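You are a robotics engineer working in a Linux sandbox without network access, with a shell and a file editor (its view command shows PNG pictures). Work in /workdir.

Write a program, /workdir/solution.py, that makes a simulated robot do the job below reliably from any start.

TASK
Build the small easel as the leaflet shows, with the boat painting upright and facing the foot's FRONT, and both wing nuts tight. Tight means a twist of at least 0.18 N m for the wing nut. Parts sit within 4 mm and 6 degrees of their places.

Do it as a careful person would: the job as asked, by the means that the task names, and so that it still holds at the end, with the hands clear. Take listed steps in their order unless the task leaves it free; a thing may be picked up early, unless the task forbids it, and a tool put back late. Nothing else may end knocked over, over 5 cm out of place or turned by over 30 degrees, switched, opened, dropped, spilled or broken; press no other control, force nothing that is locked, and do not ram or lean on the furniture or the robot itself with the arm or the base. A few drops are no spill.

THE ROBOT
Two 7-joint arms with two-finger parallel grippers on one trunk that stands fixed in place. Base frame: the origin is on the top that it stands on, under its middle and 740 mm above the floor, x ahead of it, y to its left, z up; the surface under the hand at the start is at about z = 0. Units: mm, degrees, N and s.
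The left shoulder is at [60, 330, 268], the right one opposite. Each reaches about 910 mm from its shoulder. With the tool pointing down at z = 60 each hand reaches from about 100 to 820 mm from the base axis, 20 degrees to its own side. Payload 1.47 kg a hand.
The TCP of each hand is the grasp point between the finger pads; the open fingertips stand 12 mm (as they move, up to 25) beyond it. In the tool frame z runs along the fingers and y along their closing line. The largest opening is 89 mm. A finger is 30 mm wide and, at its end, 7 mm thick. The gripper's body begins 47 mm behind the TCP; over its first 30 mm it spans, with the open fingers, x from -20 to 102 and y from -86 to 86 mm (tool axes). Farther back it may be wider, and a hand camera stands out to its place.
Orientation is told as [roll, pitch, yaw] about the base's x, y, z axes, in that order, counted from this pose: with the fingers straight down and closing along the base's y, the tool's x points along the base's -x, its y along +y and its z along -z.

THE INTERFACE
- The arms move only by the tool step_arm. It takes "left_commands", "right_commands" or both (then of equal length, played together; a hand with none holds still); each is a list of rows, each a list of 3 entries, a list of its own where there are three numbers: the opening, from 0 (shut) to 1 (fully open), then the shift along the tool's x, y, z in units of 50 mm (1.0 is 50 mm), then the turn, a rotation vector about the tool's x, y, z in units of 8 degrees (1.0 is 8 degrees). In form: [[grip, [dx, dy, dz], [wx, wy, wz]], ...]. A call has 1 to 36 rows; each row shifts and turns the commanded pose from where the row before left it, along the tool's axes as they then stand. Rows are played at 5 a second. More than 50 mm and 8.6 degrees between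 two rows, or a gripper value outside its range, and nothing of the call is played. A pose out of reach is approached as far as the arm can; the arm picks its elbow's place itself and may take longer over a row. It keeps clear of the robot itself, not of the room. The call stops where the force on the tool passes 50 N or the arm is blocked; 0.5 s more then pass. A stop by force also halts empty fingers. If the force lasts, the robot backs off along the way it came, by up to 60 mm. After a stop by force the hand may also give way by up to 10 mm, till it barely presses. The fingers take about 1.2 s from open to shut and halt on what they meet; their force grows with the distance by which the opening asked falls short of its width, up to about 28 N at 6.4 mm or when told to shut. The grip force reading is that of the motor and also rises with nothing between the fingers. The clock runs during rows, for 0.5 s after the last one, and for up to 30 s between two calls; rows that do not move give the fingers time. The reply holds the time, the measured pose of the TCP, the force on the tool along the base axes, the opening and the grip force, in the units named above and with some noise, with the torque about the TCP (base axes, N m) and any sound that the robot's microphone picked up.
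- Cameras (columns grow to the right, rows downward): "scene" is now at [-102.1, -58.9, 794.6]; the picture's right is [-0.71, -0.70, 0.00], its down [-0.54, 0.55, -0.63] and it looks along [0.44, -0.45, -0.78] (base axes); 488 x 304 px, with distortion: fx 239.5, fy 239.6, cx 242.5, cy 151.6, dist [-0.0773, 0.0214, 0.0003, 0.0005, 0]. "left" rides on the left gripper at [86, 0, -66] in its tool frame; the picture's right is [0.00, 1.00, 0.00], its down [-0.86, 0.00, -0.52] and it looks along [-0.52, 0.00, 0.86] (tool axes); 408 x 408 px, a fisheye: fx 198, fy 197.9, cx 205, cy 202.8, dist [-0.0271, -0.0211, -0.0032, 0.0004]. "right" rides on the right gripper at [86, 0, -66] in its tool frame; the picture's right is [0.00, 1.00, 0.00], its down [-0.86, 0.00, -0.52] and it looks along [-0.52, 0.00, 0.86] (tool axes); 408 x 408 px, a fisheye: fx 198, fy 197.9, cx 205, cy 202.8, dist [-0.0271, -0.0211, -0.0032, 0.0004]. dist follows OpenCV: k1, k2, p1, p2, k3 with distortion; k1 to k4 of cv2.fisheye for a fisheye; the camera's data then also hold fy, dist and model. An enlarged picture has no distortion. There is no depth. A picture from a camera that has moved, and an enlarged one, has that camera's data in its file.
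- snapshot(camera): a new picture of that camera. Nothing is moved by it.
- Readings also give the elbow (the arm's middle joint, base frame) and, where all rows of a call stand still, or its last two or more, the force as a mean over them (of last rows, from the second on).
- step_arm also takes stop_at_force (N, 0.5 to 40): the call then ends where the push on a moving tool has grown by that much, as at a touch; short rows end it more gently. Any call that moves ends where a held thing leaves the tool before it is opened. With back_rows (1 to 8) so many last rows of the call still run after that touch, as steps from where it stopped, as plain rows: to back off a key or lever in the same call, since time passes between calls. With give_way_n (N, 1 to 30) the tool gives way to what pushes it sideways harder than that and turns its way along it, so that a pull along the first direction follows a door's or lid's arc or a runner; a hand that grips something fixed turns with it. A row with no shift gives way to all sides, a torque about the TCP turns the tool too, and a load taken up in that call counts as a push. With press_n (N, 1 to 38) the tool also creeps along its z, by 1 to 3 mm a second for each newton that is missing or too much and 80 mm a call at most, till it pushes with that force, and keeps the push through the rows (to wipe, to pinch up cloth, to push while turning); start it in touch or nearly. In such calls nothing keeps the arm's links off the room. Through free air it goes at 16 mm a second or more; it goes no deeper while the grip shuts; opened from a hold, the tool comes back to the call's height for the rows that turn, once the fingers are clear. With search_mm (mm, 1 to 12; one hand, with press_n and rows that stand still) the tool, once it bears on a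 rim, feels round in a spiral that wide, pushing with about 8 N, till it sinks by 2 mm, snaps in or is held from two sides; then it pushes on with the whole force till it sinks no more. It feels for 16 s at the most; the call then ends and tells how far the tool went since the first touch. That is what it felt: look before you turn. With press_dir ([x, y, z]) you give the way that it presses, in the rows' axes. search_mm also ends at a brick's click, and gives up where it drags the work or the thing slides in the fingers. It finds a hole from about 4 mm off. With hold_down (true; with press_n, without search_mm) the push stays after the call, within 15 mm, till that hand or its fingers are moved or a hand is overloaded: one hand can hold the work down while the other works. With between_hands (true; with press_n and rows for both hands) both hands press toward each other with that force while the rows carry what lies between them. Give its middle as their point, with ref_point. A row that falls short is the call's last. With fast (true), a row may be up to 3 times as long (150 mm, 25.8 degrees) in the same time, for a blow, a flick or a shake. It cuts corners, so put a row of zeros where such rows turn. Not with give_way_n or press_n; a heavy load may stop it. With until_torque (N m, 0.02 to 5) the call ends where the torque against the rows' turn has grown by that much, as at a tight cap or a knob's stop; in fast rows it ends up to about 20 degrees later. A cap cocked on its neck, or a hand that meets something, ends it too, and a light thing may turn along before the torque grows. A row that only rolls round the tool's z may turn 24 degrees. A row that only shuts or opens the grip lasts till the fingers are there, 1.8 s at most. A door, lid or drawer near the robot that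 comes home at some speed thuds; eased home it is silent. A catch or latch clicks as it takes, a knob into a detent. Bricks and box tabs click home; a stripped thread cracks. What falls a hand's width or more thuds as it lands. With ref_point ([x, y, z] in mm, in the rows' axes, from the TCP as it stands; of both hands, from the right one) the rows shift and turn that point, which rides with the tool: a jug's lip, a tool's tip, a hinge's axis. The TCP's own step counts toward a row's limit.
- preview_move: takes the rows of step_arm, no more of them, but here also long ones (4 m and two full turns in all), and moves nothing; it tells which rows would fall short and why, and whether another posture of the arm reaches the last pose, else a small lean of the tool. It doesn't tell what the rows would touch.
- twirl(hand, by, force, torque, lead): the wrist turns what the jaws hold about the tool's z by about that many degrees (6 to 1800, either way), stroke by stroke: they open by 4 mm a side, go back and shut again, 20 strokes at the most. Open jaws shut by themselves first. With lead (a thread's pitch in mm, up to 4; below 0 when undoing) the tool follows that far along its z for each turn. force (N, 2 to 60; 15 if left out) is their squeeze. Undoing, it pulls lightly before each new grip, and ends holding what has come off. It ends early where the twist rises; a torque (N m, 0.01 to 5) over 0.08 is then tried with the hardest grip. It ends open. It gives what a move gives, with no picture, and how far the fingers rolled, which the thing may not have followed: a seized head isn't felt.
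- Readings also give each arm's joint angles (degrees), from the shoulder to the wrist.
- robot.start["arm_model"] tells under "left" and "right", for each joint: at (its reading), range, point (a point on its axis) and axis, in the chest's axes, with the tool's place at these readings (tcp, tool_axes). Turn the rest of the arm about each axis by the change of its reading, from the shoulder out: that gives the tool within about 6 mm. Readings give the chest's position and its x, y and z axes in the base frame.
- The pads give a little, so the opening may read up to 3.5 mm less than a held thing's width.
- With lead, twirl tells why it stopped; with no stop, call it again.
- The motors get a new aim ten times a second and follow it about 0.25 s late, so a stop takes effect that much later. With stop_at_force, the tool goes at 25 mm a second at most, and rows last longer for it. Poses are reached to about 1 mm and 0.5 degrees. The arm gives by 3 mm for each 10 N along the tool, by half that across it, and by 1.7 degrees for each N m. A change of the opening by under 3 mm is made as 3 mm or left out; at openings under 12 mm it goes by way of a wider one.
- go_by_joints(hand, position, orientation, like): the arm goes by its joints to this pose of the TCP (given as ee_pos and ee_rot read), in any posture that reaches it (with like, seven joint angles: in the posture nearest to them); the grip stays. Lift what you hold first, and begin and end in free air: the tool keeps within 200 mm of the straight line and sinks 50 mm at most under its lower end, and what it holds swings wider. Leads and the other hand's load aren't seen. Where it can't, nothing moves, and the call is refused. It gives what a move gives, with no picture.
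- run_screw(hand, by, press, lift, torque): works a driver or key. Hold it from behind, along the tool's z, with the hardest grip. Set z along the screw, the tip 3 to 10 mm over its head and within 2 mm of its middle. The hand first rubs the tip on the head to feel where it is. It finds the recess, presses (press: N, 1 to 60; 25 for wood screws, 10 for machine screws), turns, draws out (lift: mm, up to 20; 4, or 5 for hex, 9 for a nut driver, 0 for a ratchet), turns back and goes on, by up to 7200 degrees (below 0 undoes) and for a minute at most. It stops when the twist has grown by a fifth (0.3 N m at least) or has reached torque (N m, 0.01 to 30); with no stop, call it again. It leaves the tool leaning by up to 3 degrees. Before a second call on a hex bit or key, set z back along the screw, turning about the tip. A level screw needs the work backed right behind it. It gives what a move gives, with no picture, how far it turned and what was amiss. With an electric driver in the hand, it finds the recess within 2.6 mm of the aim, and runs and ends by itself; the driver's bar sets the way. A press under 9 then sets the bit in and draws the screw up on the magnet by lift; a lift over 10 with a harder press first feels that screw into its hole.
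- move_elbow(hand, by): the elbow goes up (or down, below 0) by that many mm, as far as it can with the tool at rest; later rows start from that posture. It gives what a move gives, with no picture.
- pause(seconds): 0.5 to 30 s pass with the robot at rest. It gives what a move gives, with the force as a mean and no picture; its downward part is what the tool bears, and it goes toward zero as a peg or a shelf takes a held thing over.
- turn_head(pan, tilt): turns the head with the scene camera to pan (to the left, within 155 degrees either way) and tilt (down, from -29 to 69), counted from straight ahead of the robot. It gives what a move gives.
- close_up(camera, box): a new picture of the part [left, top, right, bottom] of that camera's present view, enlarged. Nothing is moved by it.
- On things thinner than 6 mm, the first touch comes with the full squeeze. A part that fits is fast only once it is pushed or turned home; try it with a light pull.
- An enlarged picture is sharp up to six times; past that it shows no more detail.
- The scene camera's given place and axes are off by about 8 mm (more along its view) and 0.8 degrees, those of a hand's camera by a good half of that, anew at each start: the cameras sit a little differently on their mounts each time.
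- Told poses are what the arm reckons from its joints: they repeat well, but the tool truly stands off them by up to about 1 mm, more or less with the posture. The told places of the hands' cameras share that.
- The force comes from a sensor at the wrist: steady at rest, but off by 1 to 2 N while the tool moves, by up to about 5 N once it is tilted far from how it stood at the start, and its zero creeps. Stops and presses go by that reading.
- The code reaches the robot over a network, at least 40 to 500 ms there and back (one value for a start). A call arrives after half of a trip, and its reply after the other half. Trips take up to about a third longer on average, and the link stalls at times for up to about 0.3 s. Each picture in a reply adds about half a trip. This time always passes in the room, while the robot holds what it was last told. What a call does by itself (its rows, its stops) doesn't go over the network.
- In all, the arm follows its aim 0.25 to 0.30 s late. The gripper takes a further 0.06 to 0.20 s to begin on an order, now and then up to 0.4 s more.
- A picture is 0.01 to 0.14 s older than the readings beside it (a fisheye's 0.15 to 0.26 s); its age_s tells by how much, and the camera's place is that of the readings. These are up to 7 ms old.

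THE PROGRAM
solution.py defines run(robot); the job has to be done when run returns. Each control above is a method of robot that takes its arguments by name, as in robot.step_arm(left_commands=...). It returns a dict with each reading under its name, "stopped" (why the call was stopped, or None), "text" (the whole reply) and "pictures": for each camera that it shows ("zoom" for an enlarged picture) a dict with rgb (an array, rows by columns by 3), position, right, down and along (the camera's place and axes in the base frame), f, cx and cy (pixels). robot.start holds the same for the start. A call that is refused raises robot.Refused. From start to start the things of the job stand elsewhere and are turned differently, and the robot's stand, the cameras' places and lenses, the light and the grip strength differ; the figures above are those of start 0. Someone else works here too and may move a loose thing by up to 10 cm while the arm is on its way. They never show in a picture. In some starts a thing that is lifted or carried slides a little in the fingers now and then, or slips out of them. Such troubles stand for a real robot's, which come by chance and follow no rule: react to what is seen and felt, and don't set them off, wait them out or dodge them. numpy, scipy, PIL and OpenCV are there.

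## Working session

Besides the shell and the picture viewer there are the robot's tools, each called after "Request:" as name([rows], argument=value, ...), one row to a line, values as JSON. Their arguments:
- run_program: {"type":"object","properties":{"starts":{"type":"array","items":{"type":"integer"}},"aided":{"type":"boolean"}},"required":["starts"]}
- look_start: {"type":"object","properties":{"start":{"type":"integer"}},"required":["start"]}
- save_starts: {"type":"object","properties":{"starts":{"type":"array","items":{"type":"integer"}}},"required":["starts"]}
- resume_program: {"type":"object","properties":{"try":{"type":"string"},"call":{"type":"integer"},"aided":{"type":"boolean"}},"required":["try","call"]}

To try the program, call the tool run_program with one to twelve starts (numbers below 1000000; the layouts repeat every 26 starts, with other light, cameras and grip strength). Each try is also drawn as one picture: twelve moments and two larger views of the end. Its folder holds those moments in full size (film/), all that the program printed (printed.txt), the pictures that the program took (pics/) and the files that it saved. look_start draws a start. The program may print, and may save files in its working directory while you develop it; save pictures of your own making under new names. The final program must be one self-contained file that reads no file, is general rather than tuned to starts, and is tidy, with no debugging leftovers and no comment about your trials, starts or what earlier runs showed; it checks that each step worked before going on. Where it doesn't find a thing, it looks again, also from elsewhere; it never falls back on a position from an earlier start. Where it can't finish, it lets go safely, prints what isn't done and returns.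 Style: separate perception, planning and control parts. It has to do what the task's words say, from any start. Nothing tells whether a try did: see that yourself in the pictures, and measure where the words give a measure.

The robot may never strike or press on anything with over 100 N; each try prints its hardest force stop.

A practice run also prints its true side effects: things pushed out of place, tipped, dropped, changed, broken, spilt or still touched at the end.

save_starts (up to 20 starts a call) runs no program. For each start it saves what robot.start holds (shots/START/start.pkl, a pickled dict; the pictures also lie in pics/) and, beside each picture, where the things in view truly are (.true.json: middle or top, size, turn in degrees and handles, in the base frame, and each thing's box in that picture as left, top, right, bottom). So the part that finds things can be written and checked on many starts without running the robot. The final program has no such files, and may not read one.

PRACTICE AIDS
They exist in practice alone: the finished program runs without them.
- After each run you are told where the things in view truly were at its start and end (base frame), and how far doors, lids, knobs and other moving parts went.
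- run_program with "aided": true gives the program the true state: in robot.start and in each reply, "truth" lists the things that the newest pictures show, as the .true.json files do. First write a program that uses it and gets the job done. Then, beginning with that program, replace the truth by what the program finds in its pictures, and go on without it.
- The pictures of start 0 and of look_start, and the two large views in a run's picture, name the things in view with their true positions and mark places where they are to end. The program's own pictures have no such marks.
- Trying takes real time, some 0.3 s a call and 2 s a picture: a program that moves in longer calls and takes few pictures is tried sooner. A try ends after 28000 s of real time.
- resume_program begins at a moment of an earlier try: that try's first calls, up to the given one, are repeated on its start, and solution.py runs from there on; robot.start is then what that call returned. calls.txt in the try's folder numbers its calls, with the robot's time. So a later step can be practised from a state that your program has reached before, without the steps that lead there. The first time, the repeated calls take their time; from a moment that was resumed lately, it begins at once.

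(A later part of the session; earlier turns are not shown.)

View /workdir/dev/m.png

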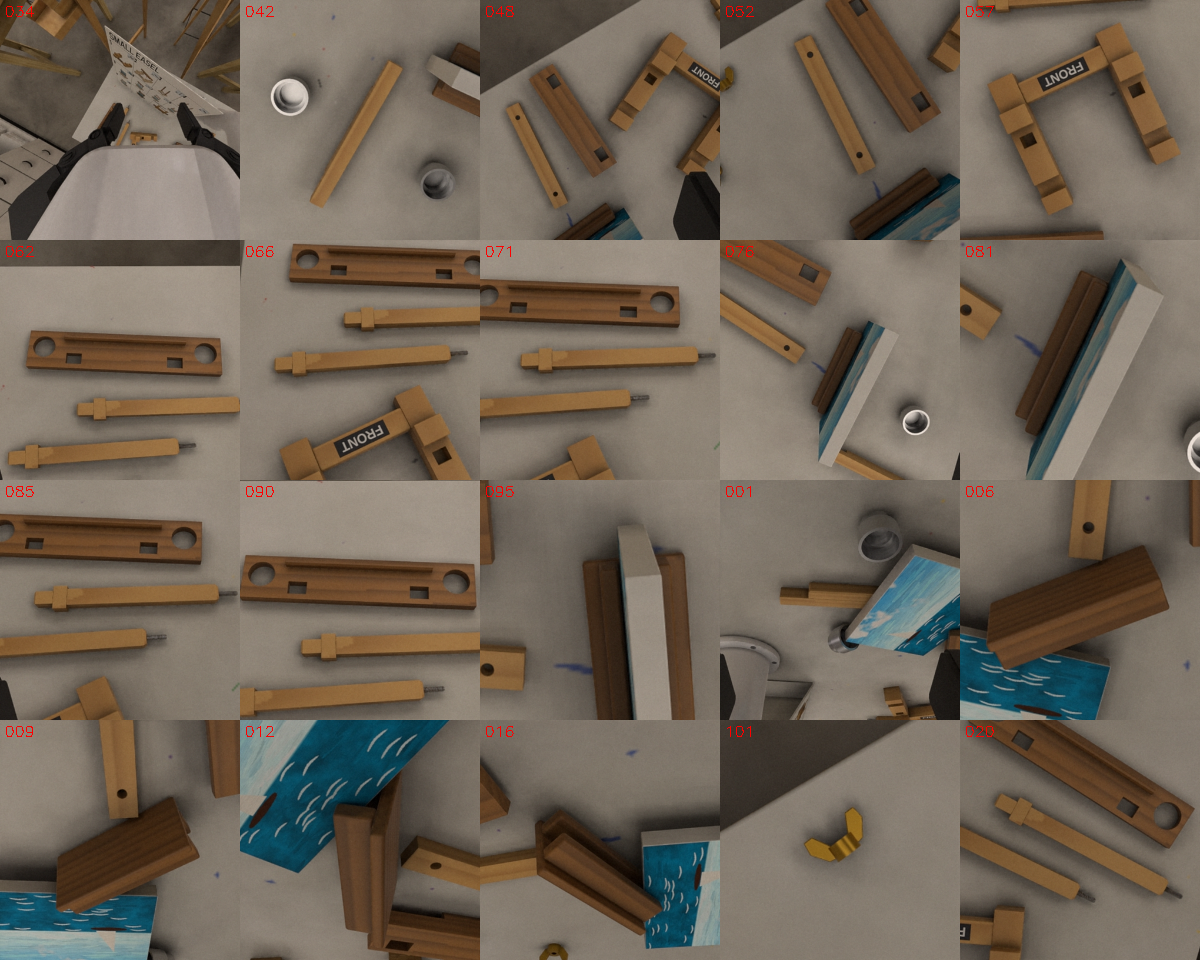

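```bash
cd /workdir/dev; ls; wc -l src/*; cat build.py; cat ed.py; cat x3.py
```

```text
aid.py
base.py
build.py
d2.py
d3.py
d4.py
dims.py
ed.py
kin0.py
lay.png
layouts.py
lib.py
lib0.py
m.png
m2.png
models0.py
mont.py
o.png
o2.py
ortho.py
pre.py
rec.out
rep.py
src
t.py
t2.py
tb.py
td.py
tgap.py
tk.py
tl.py
tl2.py
tplan.out
tplan.py
tr.py
ts.py
util.py
x1.py
x2.py
x3.py
x4.py
x5.py
x6.py
x7.py
x8.py
x9.py
    92 src/a_geometry.py
   187 src/b_shapes.py
   329 src/c_catalogue.py
   239 src/d_vision.py
   264 src/e_search.py
   107 src/f_kinematics.py
   507 src/g_planning.py
   141 src/h_control.py
   272 src/i_worker.py
   156 src/i_worker2.py
   293 src/j_job.py
  2587 total
import sys,glob,re
# build.py [extra files...]: dev build;  build.py final: without DEV lines
final=sys.argv[1:]==['final']
s=''.join(open(f).read() for f in sorted(glob.glob('/workdir/dev/src/*.py')))
if final: s=''.join(l for l in s.splitlines(True) if not l.rstrip().endswith('# DEV'))
else:
    s+=open('/workdir/dev/aid.py').read()
    if '@' in sys.argv:
        import pickle,base64
        i=sys.argv.index('@'); run,call=sys.argv[i+1],int(sys.argv[i+2]); del sys.argv[i:]
        f=open(glob.glob(f'/workdir/runs/{run}*/ck.pkl')[0],'rb'); best=None
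        while f.peek(1):
            c,d=pickle.load(f)
            if c<=call: best=(c,d)
        print('checkpoint',best[0]); s+='RESUME=%r\n'%base64.b64encode(pickle.dumps((call,best[1]))).decode()
    for f in sys.argv[1:]: s+='\n'+open('/workdir/dev/'+f).read()
open('/workdir/solution.py','w').write(s); compile(s,'s','exec'); print(len(s.splitlines()),'lines')
def sub(f,a,b,n=1):
    f='/workdir/dev/'+f; s=open(f).read(); assert a in s,(f,a); open(f,'w').write(s.replace(a,b,n))
def cut(f,a,b,new):
    f='/workdir/dev/'+f; s=open(f).read(); i=s.index(a); j=s.index(b,i) if b else len(s); open(f,'w').write(s[:i]+new+s[j:])
A,B,C,D,E,F,G,H,I,J='src/a_geometry.py src/b_shapes.py src/c_catalogue.py src/d_vision.py src/e_search.py src/f_kinematics.py src/g_planning.py src/h_control.py src/i_worker.py src/j_job.py'.split()
ATTEMPTS=10
DROP+=[('back rail',150,25),('upright',150,0),('canvas clamp',150,35),('head rail',150,0),('dipper cup',150,30),('dipper cup',150,0)]
```

```bash
cd /workdir/dev; cat src/a_geometry.py src/b_shapes.py src/c_catalogue.py
```

```text
import contextlib
import functools
import itertools
from dataclasses import dataclass, field, replace

import cv2
import numpy as np
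from scipy.optimize import least_squares, linprog
from scipy.sparse.csgraph import dijkstra
from scipy.spatial import ConvexHull
from scipy.spatial.transform import Rotation

# ======================================================================================
# Geometry. Poses are 4 x 4 matrices; lengths are in mm and angles in degrees.
# ======================================================================================

X, Y, Z = np.eye(3)
TOOL_DOWN = np.diag([-1.0, 1.0, -1.0])


def unit(v):
    v = np.asarray(v, float)
    return v / (np.linalg.norm(v, axis=-1, keepdims=True) + 1e-12)


def pose(place=(0, 0, 0), axes=None):
    T = np.eye(4)
    T[:3, 3] = place
    if axes is not None:
        T[:3, :3] = axes
    return T


def shift(x=0.0, y=0.0, z=0.0):
    return pose((x, y, z))


def turn(axis, degrees=1.0):
    return pose(axes=Rotation.from_rotvec(np.asarray(axis, float) * degrees, degrees=True).as_matrix())


def inverse(T):
    return pose(-T[:3, :3].T @ T[:3, 3], T[:3, :3].T)


def apply(T, points):
    return np.asarray(points, float) @ T[:3, :3].T + T[:3, 3]


def rotation_vector(T):
    return Rotation.from_matrix(T[:3, :3]).as_rotvec(degrees=True)


def twist_pose(twist):
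    """The pose for a small motion given as three shifts and a rotation vector."""
    return pose(twist[:3], turn(twist[3:])[:3, :3])


def pose_twist(T):
    return np.r_[T[:3, 3], rotation_vector(T)]


def apart(A, B):
    """The distance and the angle between two poses."""
    return np.linalg.norm(A[:3, 3] - B[:3, 3]), np.linalg.norm(rotation_vector(inverse(A) @ B))


def between(A, B, share):
    place = A[:3, 3] + share * (B[:3, 3] - A[:3, 3])
    return pose(place, (A @ turn(rotation_vector(inverse(A) @ B), share))[:3, :3])


def bearing(v):
    return np.degrees(np.arctan2(v[1], v[0]))


def box(x0, x1, y0, y1, z0, z1):
    return np.array([sorted((x0, x1)), sorted((y0, y1)), sorted((z0, z1))], float)


def box_corners(b):
    return np.array(list(itertools.product(*b)))


def both_sides(*boxes):
    """The boxes and their mirror images about x = 0."""
    return list(boxes) + [box(*-b[0], *b[1], *b[2]) for b in boxes]


def ring(radius, z, x=0.0, y=0.0, count=16):
    a = np.arange(count) * 2 * np.pi / count
    return np.c_[x + radius * np.cos(a), y + radius * np.sin(a), np.full(count, z)]


# ======================================================================================
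# Shapes: what the things look like and how much room they take
# ======================================================================================

@dataclass
class Boxes:
    """Rounded boxes, each with a frame, half sizes and a radius by which it is swollen."""

    frames: np.ndarray
    halves: np.ndarray
    radii: np.ndarray

    @classmethod
    def of(cls, boxes, frame=np.eye(4), radius=0.0):
        boxes = np.reshape(boxes, (-1, 3, 2))
        frames = np.reshape([frame @ pose(middle) for middle in boxes.mean(2)], (-1, 4, 4))
        return cls(frames, (boxes[..., 1] - boxes[..., 0]) / 2, np.full(len(boxes), float(radius)))

    def __add__(self, other):
        return Boxes(*(np.concatenate(pair) for pair in zip(vars(self).values(), vars(other).values())))

    def __getitem__(self, rows):
        return Boxes(*(values[rows] for values in vars(self).values()))

    def at(self, poses, swell=0.0):
        """A copy of the boxes at each of the poses."""
        poses = np.reshape(poses, (-1, 1, 4, 4))
        return Boxes((poses @ self.frames).reshape(-1, 4, 4), np.tile(self.halves, (len(poses), 1)),
                     np.tile(self.radii + swell, len(poses)))

    def gaps(self, other, horizon=40.0):
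        """For each box the least distance to any of the others, by the test of separating axes."""
        offsets = np.einsum('mnk,nkj->mnj', self.frames[:, None, :3, 3] - other.frames[:, :3, 3], other.frames[:, :3, :3])
        rough = np.linalg.norm(np.maximum(np.abs(offsets) - other.halves, 0), axis=2) - other.radii
        mine, theirs = np.nonzero(rough < horizon + (np.linalg.norm(self.halves, axis=1) + self.radii)[:, None])
        a, b, t = other.halves[theirs], self.halves[mine], offsets[mine, theirs]
        R = other.frames[theirs, :3, :3].transpose(0, 2, 1) @ self.frames[mine, :3, :3]
        size = np.abs(R)
        by_first = np.abs(t) - a - np.einsum('kij,kj->ki', size, b)
        by_second = np.abs(np.einsum('ki,kij->kj', t, R)) - b - np.einsum('ki,kij->kj', a, size)
        u, v = [1, 2, 0], [2, 0, 1]
        by_edges = (np.abs(t[:, v, None] * R[:, u] - t[:, u, None] * R[:, v])
                    - a[:, u, None] * size[:, v] - a[:, v, None] * size[:, u]
                    - b[:, None, u] * size[:, :, v] - b[:, None, v] * size[:, :, u])
        by_edges = np.where(size < 0.999, by_edges / np.sqrt(np.maximum(1 - R * R, 1e-6)), -np.inf)
        found = np.c_[by_first, by_second, by_edges.reshape(-1, 9)].max(1) - self.radii[mine] - other.radii[theirs]
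        least = np.full(len(self.radii), horizon)
        np.minimum.at(least, mine, found)
        return least


def capsules(starts, ends, radius):
    along = unit(ends - starts)
    across = unit(np.cross(along, [0.3, 0.5, 0.81]))
    frames = np.tile(np.eye(4), (len(starts), 1, 1))
    frames[:, :3] = np.stack([across, np.cross(along, across), along, (starts + ends) / 2], -1)
    return Boxes(frames, np.outer(np.linalg.norm(ends - starts, axis=1) / 2, Z), np.full(len(starts), float(radius)))


class Shape:
    """Convex solids, with points along their edges for matching against pictures.

    A row of `edges` holds a point, its tangent, the normals of the two faces that meet
    there, its kind, and whether it is of a warm colour, as `warm` stood when it was added.
    """

    RIDGE, GROOVE, ROUND, PRINT = range(4)

    def __init__(self, spacing=2.5, warm=True):
        self.spacing, self.warm = spacing, warm
        self.edges = np.zeros((0, 14))
        self.solids = []
        self.planes = []
        self.boxes = Boxes.of([])

    @classmethod
    def of(cls, boxes):
        shape = cls()
        for frame, half in zip(boxes.frames, boxes.halves + boxes.radii[:, None]):
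            shape.add_solid(box_corners(np.c_[-half, half]), frame)
        return shape

    def add_solid(self, corners, frame=np.eye(4)):
        self.boxes += Boxes.of(np.c_[np.min(corners, 0), np.max(corners, 0)], frame)
        corners = apply(frame, corners)
        self.solids.append(corners)
        self.planes.append(np.unique(ConvexHull(corners).equations.round(5), axis=0))
        return self

    def add_line(self, a, b, first, second, kind=RIDGE):
        a, b = np.asarray(a, float), np.asarray(b, float)
        length = np.linalg.norm(b - a)
        count = int(np.clip(length / self.spacing, min(length / 1.5, 6), 45))
        if length > 2.5:
            inset = min(1.5, length / 4) / length
            points = a + np.linspace(inset, 1 - inset, count)[:, None] * (b - a)
            rest = np.r_[unit(b - a), unit(first), unit(second), kind, self.warm and kind != self.PRINT]
            self.edges = np.vstack([self.edges, np.c_[points, np.tile(rest, (count, 1))]])
        return self

    def add_blocks(self, blocks, holes=()):
        """The union of the boxes in `blocks`, less the boxes in `holes`."""
        cuts = [np.unique([b[k] for b in list(blocks) + list(holes)]) for k in range(3)]
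        middles = np.stack(np.meshgrid(*[(c[1:] + c[:-1]) / 2 for c in cuts], indexing='ij'), -1)

        def within(boxes):
            return sum(((middles > b[:, 0]) & (middles < b[:, 1])).all(-1) for b in boxes) > 0

        filled = np.pad(within(blocks) & ~np.bool_(within(holes)), 1)
        for k in range(3):
            i, j = (k + 1) % 3, (k + 2) % 3
            cells = filled.transpose(i, j, k)
            for a, b in itertools.product(range(len(cuts[i])), range(len(cuts[j]))):
                around = [tuple(cells[a:a + 2, b:b + 2, c + 1].ravel()) for c in range(len(cuts[k]) - 1)]
                for quarters, run in itertools.groupby(enumerate(around), key=lambda item: item[1]):
                    if sum(quarters) % 2:
                        run = [c for c, _ in run]
                        ridge = sum(quarters) == 1
                        odd = quarters.index(ridge)
                        sign = 1 if ridge else -1
                        ends = np.zeros((2, 3))
                        ends[:, i], ends[:, j], ends[:, k] = cuts[i][a], cuts[j][b], cuts[k][[run[0], run[-1] + 1]]
                        self.add_line(*ends, np.eye(3)[i] * sign * (1 - odd // 2 * 2),
                                      np.eye(3)[j] * sign * (1 - odd % 2 * 2), self.RIDGE if ridge else self.GROOVE)
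        for b in blocks:
            self.add_solid(box_corners(b))
        return self

    def add_circle(self, radius, z, facing, outward=1, x=0.0, y=0.0):
        """The rim where a level face (facing up: 1, down: -1) meets a round wall."""
        count = int(np.clip(radius * 5, 16, 48))
        radial = ring(1, 0, count=count)
        rows = np.c_[ring(radius, z, x, y, count), np.cross(Z, radial), np.tile(Z * facing, (count, 1)),
                     radial * outward, np.tile([self.RIDGE, self.warm], (count, 1))]
        self.edges = np.vstack([self.edges, rows])
        return self

    def add_cylinder(self, radius, z0, z1, rims=(-1, 1)):
        sides = ring(1, 0, count=24)
        half = turn(Z, 7.5)
        for side in sides:
            self.add_line(side * radius + Z * z0, side * radius + Z * z1,
                          apply(half, side), apply(inverse(half), side), self.ROUND)
        for facing in rims:
            self.add_circle(radius, z1 if facing > 0 else z0, facing)
        return self.add_solid(np.vstack([ring(radius, z, count=12) for z in (z0, z1)]))

    def add_hull(self, corners):
        hull = ConvexHull(corners)
        normals = hull.equations[:, :3]
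        for face, neighbours in enumerate(hull.neighbors):
            for k, other in enumerate(neighbours):
                if other > face and normals[face] @ normals[other] < 0.99:
                    self.add_line(*hull.points[np.delete(hull.simplices[face], k)], normals[face], normals[other])
        return self.add_solid(corners)

    def add_print(self, corners, normal):
        for a, b in zip(corners, np.roll(corners, -1, 0)):
            self.add_line(a, b, normal, normal, self.PRINT)
        return self

    def drop_edges(self, unwanted):
        self.edges = self.edges[~unwanted(*self.edges[:, :3].T)]
        return self

    @property
    def corners(self):
        return np.vstack(self.solids)

    @property
    def middle(self):
        return (self.corners.min(0) + self.corners.max(0)) / 2

    def hides(self, points, eye):
        """Which of the points lie behind a solid as seen from the eye (all in the shape's frame)."""
        hidden = np.zeros(len(points), bool)
        rays = eye - points
        for planes in self.planes:
            height = points @ planes[:, :3].T + planes[:, 3] + 0.15
            rate = rays @ planes[:, :3].T
            crossing = -height / np.where(np.abs(rate) < 1e-9, 1e-9, rate)
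            enter = np.where(rate < -1e-9, crossing, 0).max(1)
            leave = np.where(rate > -1e-9, crossing, 1).min(1)
            hidden |= enter < leave
        return hidden


# ======================================================================================
# The catalogue. A part's frame is that of the built easel: x right, y back, z up.
# ======================================================================================

CAMERA = pose((86, 0, -66), np.c_[Y, unit([-0.8565, 0, -0.5162]), unit([-0.5162, 0, 0.8565])])
WIDEST = 88.8


def fingertip_depth(opening):
    """How far the fingertips stand beyond the TCP; they swing on links 55 mm long."""
    return np.sqrt(55 ** 2 - (opening / 2 - 8.9) ** 2) - 30


@functools.lru_cache(maxsize=None)
def hand_shape(opening):
    tip, pad = fingertip_depth(opening), opening / 2
    hand = Shape()
    for side in (1, -1):
        hand.add_solid(box_corners(box(-16, 16, side * pad, side * (pad + 7), tip - 48, tip)))
        hand.add_solid(box_corners(box(-16, 16, side * pad, side * (pad + 13), tip - 48, tip - 12)))
        hand.add_solid(box_corners(box(-16, 16, side * (pad + 4), side * (pad + 19), tip - 54, tip - 36)))
        hand.add_solid(box_corners(box(-8, 8, side * (pad + 10), side * (56 + 0.35 * opening), -85, tip - 45)))
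    return hand.add_solid(box_corners(box(-26, 26, -54, 54, -80, -44)))


@functools.lru_cache(maxsize=None)
def hand_boxes(opening):
    """The room that the fingers, the gripper's body, its camera and the wrist take."""
    body = [box(-35, 35, -54, 54, -180, -80), box(-62, -35, -18, 18, -120, -78),
            box(70, 106, -14, 14, -100, -58), box(30, 80, -4.5, 4.5, -126, -80)]
    return hand_shape(opening).boxes + Boxes.of(body) + Boxes.of([box(-10, 10, -10, 10, -270, -200)], radius=34)


@dataclass
class Grasp:
    """The tool's pose in the part's frame, the part's width between the pads, and how poor a hold it is."""

    tool: np.ndarray
    width: float
    cost: float
    closes: bool = True


def pinches(points, across, width, leans, depths, cost=0.0, asides=(0,)):
    """Grasps that close along `across` on each point, the better ones first in each list.

    The tool points down, but for its lean about the closing line, which raises the camera.
    The fingertips end a depth beyond the point, and their middle lies aside of it.
    """
    grasps = []
    for (a, point), (b, lean), (c, depth), (d, aside), side in itertools.product(
            *map(enumerate, (points, leans, depths, asides)), (1, -1)):
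        closing = side * unit(across)
        down = -Z if abs(closing[2]) < 0.5 else Y
        tool = pose(point, np.c_[np.cross(closing, down), closing, down]) @ turn(Y, lean)
        grasps.append(Grasp(tool @ shift(x=aside, z=depth - fingertip_depth(width)), width, cost + a + b + c + d))
    return grasps


def by_a_corner(x, y, z, width, lean, corner, cost):
    """Grasps that close along x and lean toward y or -y, with the fingertips' lower (1) or upper (-1) corner at the point."""
    return [grasp for side, sense in itertools.product((1, -1), (1, -1))
            for grasp in pinches([(x, side * y, z)], X, width, [sense * lean], [0], cost, [16 * sense * corner])
            if grasp.tool[1, 2] * side > 0]


def along_x(offsets, y, z):
    return [(x, y, z) for x in offsets]


@dataclass(eq=False)
class Kind:
    """A kind of thing."""

    name: str
    shape: Shape
    rests: list = field(default_factory=lambda: [np.eye(4)])    # turns in which it can lie, the usual one first
    twins: list = field(default_factory=lambda: [np.eye(4)])    # turns that leave it the same
    places: list = field(default_factory=list)                  # its poses in the foot's frame
    grasps: list = field(default_factory=list)                  # for building it in
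    carries: list = field(default_factory=list)                 # further grasps, for moving it on the table
    pulls: list = field(default_factory=list)                   # grasps and hooks for pulling it over the table
    rolled: list = field(default_factory=list)                  # grasps across a long part that lies the wrong way up
    ends: list = field(default_factory=list)                    # grasps on its ends, for the hand that rolls it over
    travel: float = 0.0                                         # how far above its place it is free of the easel
    stand_off: float = 0.0                                      # how far in front of that it waits
    play: tuple = (0.6, 0.6)                                    # how widely to feel for its place, along tool x and y

    @property
    def least_support(self):
        """How much of its outline must show; more of a thing of wood than of a pale or shiny one."""
        return 0.7 if self in WOODEN else 0.55

    def waiting(self, target):
        """The pose in which it waits before it is lowered to the target."""
        return shift(z=self.travel + 22) @ target @ shift(y=-self.stand_off)

    def resting(self, x, y, yaw, rest=0):
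        """The pose in which it lies on the table with its middle over (x, y)."""
        turned = turn(Z, yaw) @ self.rests[rest] @ pose(-self.shape.middle)
        return shift(x, y, -self.lowest(turned)) @ turned

    def likeness(self, rest):
        """In how many turns about the vertical it is the same, in this rest."""
        up = self.rests[rest][2, :3]
        return sum(np.allclose(up @ twin[:3, :3], up) for twin in self.twins)

    def lowest(self, T):
        return apply(T, self.shape.corners)[:, 2].min()

    def level(self, T):
        """The pose in which it lies flat, if this one is all but that; else this one."""
        up = max(((rest @ twin)[2, :3] for rest in self.rests for twin in self.twins), key=lambda axis: axis @ T[2, :3])
        middle, axis = pose(apply(T, self.shape.middle)), np.cross(T[:3, :3] @ up, Z)
        flat = middle @ turn(unit(axis), np.degrees(np.arcsin(min(np.linalg.norm(axis), 1)))) @ inverse(middle) @ T
        return flat if np.abs(apply(flat - T, self.shape.corners)).max() < 3 else T


HALF_TURN = [np.eye(4), turn(Z, 180)]
ON_FACE, ON_BACK, UPSIDE_DOWN = turn(X, 90), turn(X, -90), turn(X, 180)
SPAN, UPRIGHT_Y = 70, -5
PITCH, THREAD = 1.0, 5.0    # how far a wing nut sinks in a turn, and in all
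LEANS = (0, 15, -15, 30, -30)


def rollable(kind):
    """Give a long part, which lies along x in all its rests, the grasps for rolling it over."""
    for rest in range(1, len(kind.rests)):
        lying = kind.resting(0, 0, 0, rest)
        width = np.ptp(apply(lying, kind.shape.corners)[:, 1])
        across = pinches(along_x((0, 25, -25), 0, 0), Y, width, LEANS, (-2.5, -7, -11))
        kind.rolled += [replace(grasp, tool=twin @ inverse(lying) @ grasp.tool) for grasp in across for twin in kind.twins]
    size = np.ptp(kind.shape.corners, axis=0)
    for inward in np.outer((1, -1), np.eye(3)[size.argmax()]):
        tips = pose(kind.shape.middle - inward * (size.max() / 2 - 40), np.c_[np.cross(Y, inward), Y, inward])
        kind.ends.append(Grasp(tips @ shift(z=-fingertip_depth(size[1])), size[1], 0))
    return kind


def make_foot():
    shape = Shape().add_blocks(
        both_sides(box(54, 86, -85, 85, 0, 28), box(54, 86, -45, -21, 28, 44)) + [box(-54, 54, -70.5, -45, 7, 28)],
        both_sides(box(61.8, 78.2, -12.2, 2.2, 6, 28), box(54, 86, 46.5, 63.5, 15.5, 28)))
    shape.add_print(np.array([[-30, -67, 28], [30, -67, 28], [30, -49, 28], [-30, -49, 28]]), Z)
    by_an_end = [grasp for x, lean in itertools.product((-SPAN, SPAN), (5, 20, 35))
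                 for grasp in by_a_corner(x, -73.5, 4 + 32 * np.sin(np.radians(lean)), 32, lean, -1, lean / 20)]
    return Kind('foot', shape, pulls=by_an_end)


def make_rail():
    shape = Shape().add_blocks([box(-86, 86, -8, 8, 12, 26), box(-53.5, 53.5, -8, 8, 0, 12)])
    return Kind('back rail', shape, [np.eye(4), ON_FACE, UPSIDE_DOWN], HALF_TURN, [shift(0, 55, 3.5)],
                pinches(along_x((0, 20, -20), 0, 14), Y, 16, LEANS, (10, 5, 0)),
                pinches(along_x((45, -45, 70, -70), 0, 18), Y, 16, LEANS, (8,), 4), travel=28, play=(0.3, 0.45))


def make_upright():
    shape = Shape().add_blocks([box(-14, 14, -7, 7, 22, 38)])
    shape.add_hull(np.vstack([box_corners(box(-8, 8, -7, 7, 1.5, 22)), box_corners(box(-6.6, 6.6, -5.6, 5.6, 0, 1))]))
    shape.add_hull(np.vstack([box_corners(box(-10, 10, -7, 7, 38, 210.5)), box_corners(box(-7, 7, -4, 4, 211, 214))]))
    shape.drop_edges(lambda x, y, z: np.isin(z, (22, 38)) & (np.abs(x) < 10) & (np.abs(y) < 7))
    shape.warm = False
    shape.add_cylinder(3, 214, 237, rims=(1,)).add_circle(2.05, 238, 1)

    def by_the_shaft(leans):
        points = [(0, 0, z) for z in (100, 120, 80, 140, 160)]
        depths = (5 - 16 * np.abs(np.cos(np.radians(leans)))) / np.abs(np.sin(np.radians(leans)))
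        return sum((pinches(points, X, 20, [lean], [depth], cost) for cost, (lean, depth) in enumerate(zip(leans, depths))), [])

    rests = [turn(Y, 90) @ turn(Z, -90), turn(Y, 90)]
    return Kind('upright', shape, rests, HALF_TURN, [shift(x, UPRIGHT_Y, 6) for x in (-SPAN, SPAN)],
                by_the_shaft((-55, -45, -65, -75, -90)), by_the_shaft((-90, 90, 110, -110, 70)), travel=22)


def make_ledge():
    shape = Shape().add_blocks([box(-135, 135, -27, 27, 0, 12)], both_sides(box(59.3, 80.7, 5.3, 20.7, 0, 12)))
    shape.add_hull(np.vstack([box_corners(box(-85, 85, -19.5, -13.5, 12, 18)), box_corners(box(-85, 85, -17, -16, 19, 21))]))
    for x in (-113, 113):
        shape.add_circle(15.5, 12, 1, -1, x, -3)

    def across(offsets, leans):
        return [grasp for x, lean in itertools.product(offsets, leans)
                for grasp in pinches(along_x((x, -x), 0, 6), Y, 54, [lean], [4 - abs(lean) / 3.6], x / 40 + abs(lean) / 15)]

    hooks = [replace(grasp, closes=False) for x, lean in itertools.product((0, 25, -25, 50, -50), (30, 42, 54))
             for grasp in by_a_corner(x, 32 + 9 * np.tan(np.radians(lean)), 3, 66, lean, 1, lean / 20 + abs(x) / 25)]
    astride = pinches([(0, 0, 6)], Y, 54, (0,), (4.5,), asides=(17,))
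    return Kind('ledge', shape, [shift(), UPSIDE_DOWN, ON_FACE, ON_BACK], places=[shift(0, -18, 44)],
                grasps=astride + pinches([(0, -16.5, 12.6)], Y, 6, (0,), (0,), 3),
                carries=across((0, 25), LEANS), pulls=hooks + across((60, 110), LEANS), travel=200)


def make_painting():
    shape = Shape(warm=False).add_blocks([box(-80, 80, -8, 8, 0, 120)])
    grasps = pinches(along_x((0, 15, -15, 30, -30), 0, 110), Y, 16, (0, -10, 10, -20, 20, -30, 30), (12, 6))
    return Kind('painting', shape, [np.eye(4), ON_BACK, ON_FACE], places=[shift(0, -21.5, 56)], grasps=grasps,
                travel=12, stand_off=28, play=(0.2, 0.9))


def make_clamp():
    shape = Shape().add_blocks([box(-95, 95, -23, 23, 8, 22), box(-40, 40, -21, -17, 0, 8), box(-40, 40, 2, 6, 0, 8)],
                               both_sides(box(59.3, 80.7, 1.3, 16.7, 8, 22)))
    return Kind('canvas clamp', shape, [shift(), UPSIDE_DOWN, ON_FACE, ON_BACK], places=[shift(0, -14, 168)],
                grasps=pinches(along_x((0, 15, -15), 0, 15), Y, 46, LEANS, (10, 5)),
                carries=pinches(along_x((45, -45, 75, -75), 0, 15), Y, 46, LEANS, (7,), 4), travel=76)


def make_head_rail():
    shape = Shape().add_blocks([box(-92, 92, -12, 12, 0, 12)])
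    for x in (-SPAN, SPAN):
        shape.add_circle(4, 12, 1, -1, x).add_circle(4, 0, -1, -1, x)
    return Kind('head rail', shape, [np.eye(4), ON_FACE], HALF_TURN, [shift(0, UPRIGHT_Y, 221)],
                pinches(along_x((0, 20, -20), 0, 6), Y, 24, LEANS, (4.5, 0, -4)),
                pinches(along_x((45, -45, 75, -75), 0, 6), Y, 24, LEANS, (4.5, 0), 4), travel=24)


def make_nut():
    shape = Shape(1.2).add_cylinder(8.5, 0, 10).add_circle(3.1, 10, 1, -1).add_circle(3.1, 0, -1, -1)
    wing = [(6.5, 10.2), (8, 3), (12, 3.1), (18.9, 13.3), (18.3, 21), (12.2, 21)]
    for side in (1, -1):
        shape.add_hull([(side * x, y, z) for x, z in wing for y in (-2, 2)])
    rests = [np.eye(4), ON_FACE, ON_FACE @ turn(Z, 20.5), ON_FACE @ turn(Z, -20.5), turn(X, 120.6)]
    nut = Kind('wing nut', shape, rests, HALF_TURN, [shift(x, UPRIGHT_Y, 238.5) for x in (-SPAN, SPAN)],
               pinches([(0, 0, 11.7)], Y, 4, (0,), (0,)), travel=6)
    for lying in (nut.resting(0, 0, 0, rest) for rest in range(1, len(rests))):
        by_the_tips = pinches([(0, apply(lying, 17 * Z)[1], 1.5)], X, 37.3, (0,), (0,))
        nut.carries += [replace(grasp, tool=inverse(lying) @ grasp.tool) for grasp in by_the_tips]
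    return nut


def make_cup():
    shape = Shape(warm=False).add_cylinder(18.5, 14, 32).add_circle(16, 32, 1, -1)
    shape.add_cylinder(15, 1.3, 14, rims=()).add_cylinder(13.8, 0, 1.3, rims=(-1,))
    rounds = [turn(Z, angle) for angle in range(0, 360, 20)]

    def all_round(z, leans, depths):
        return sum((pinches([(0, 0, z)], apply(T, Y), 37, leans, depths) for T in rounds[:9]), [])

    return Kind('dipper cup', shape, [shift(), ON_FACE, UPSIDE_DOWN], rounds, [shift(x, -21, 42) for x in (-113, 113)],
                all_round(24, (-30, -40, -20, 30, 40, 55), (2, -2)),
                all_round(24, (0,), (10,)) + all_round(17.5, (135, -135), (2,)), travel=14)


def make_holder():
    return Kind('holder', Shape().add_blocks([box(-60, 60, -30, 30, 0, 7), box(-60, 60, 9.5, 20, 7, 29),
                                              box(-60, 60, -20, -9.5, 7, 29)]), twins=HALF_TURN)


BOARD = shift(0, -96.5, 2) @ turn(X, -30)
LEAFLET_LINES = {286: [(-197, -11)], 250: [], 213: [(-195, -115), (-93, -12), (33, 67), (128, 176)], 178: [],
                 125: [(-169, -133), (-69, -31), (33, 67), (133, 167)], 93: [], 36: [(-171, -132), (-52, 0), (70, 180)]}


def make_leaflet():
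    shape = Shape(warm=False).add_solid(box_corners(box(-210, 210, 0, 110, 0, 160)), BOARD)
    shape.add_solid(box_corners(box(-210, 210, 0, 45, 160, 305)), BOARD)
    return Kind('leaflet', shape.add_solid(box_corners(box(-210, 210, 0, 97, 0, 100))))


RAIL, UPRIGHT, LEDGE, CLAMP, HEAD_RAIL = map(rollable, (make_rail(), make_upright(), make_ledge(), make_clamp(), make_head_rail()))
FOOT, PAINTING, NUT, CUP, HOLDER, LEAFLET = make_foot(), make_painting(), make_nut(), make_cup(), make_holder(), make_leaflet()
LEAFLET_STEPS = [RAIL, UPRIGHT, UPRIGHT, LEDGE, PAINTING, CLAMP, HEAD_RAIL, NUT, NUT, CUP, CUP]
INVENTORY = [LEAFLET, FOOT, HOLDER] + LEAFLET_STEPS
WOODEN = (FOOT, LEDGE, CLAMP, UPRIGHT, HEAD_RAIL, RAIL)


ROUGH = 10.0


@dataclass(eq=False)
class Thing:
    """A thing as last seen; `doubt` is how many mm its pose may be off, `place` where it was built in."""

    kind: Kind
    pose: np.ndarray
    doubt: float = 1.0
    place: np.ndarray = None

    @property
    def middle(self):
        return apply(self.pose, self.kind.shape.middle)

    @property
    def corners(self):
        return apply(self.pose, self.kind.shape.corners)


class Scene(list):
    """The things on the table."""

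    def of_kind(self, kind):
        return [thing for thing in self if thing.kind is kind]

    def loose(self, kind):
        return [thing for thing in self.of_kind(kind) if thing.place is None]

    def built(self, kind):
        return [thing for thing in self.of_kind(kind) if thing.place is not None]

    @property
    def foot(self):
        return self.of_kind(FOOT)[0]

    def free_places(self, kind):
        return [place for place in kind.places if not any(thing.place is place for thing in self)]

    def steps_left(self):
        return [kind for kind in dict.fromkeys(LEAFLET_STEPS) for _ in self.free_places(kind)]

    def missing(self):
        return [kind for kind in dict.fromkeys(INVENTORY) if len(self.of_kind(kind)) < INVENTORY.count(kind)]

    def with_riders(self, thing):
        """The thing and whatever moves along with it."""
        return [other for other in self if other is thing or (thing.kind is FOOT and other.place is not None)]

    def move(self, thing, T):
        motion = T @ inverse(thing.pose)
        for other in self.with_riders(thing):
            other.pose = motion @ other.pose

    def copy(self):
        return Scene(replace(thing) for thing in self)

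    def around(self, *things):
        """The (shape, pose) pairs of all but these things."""
        return [(other.kind.shape, other.pose) for other in self if other not in things]
```

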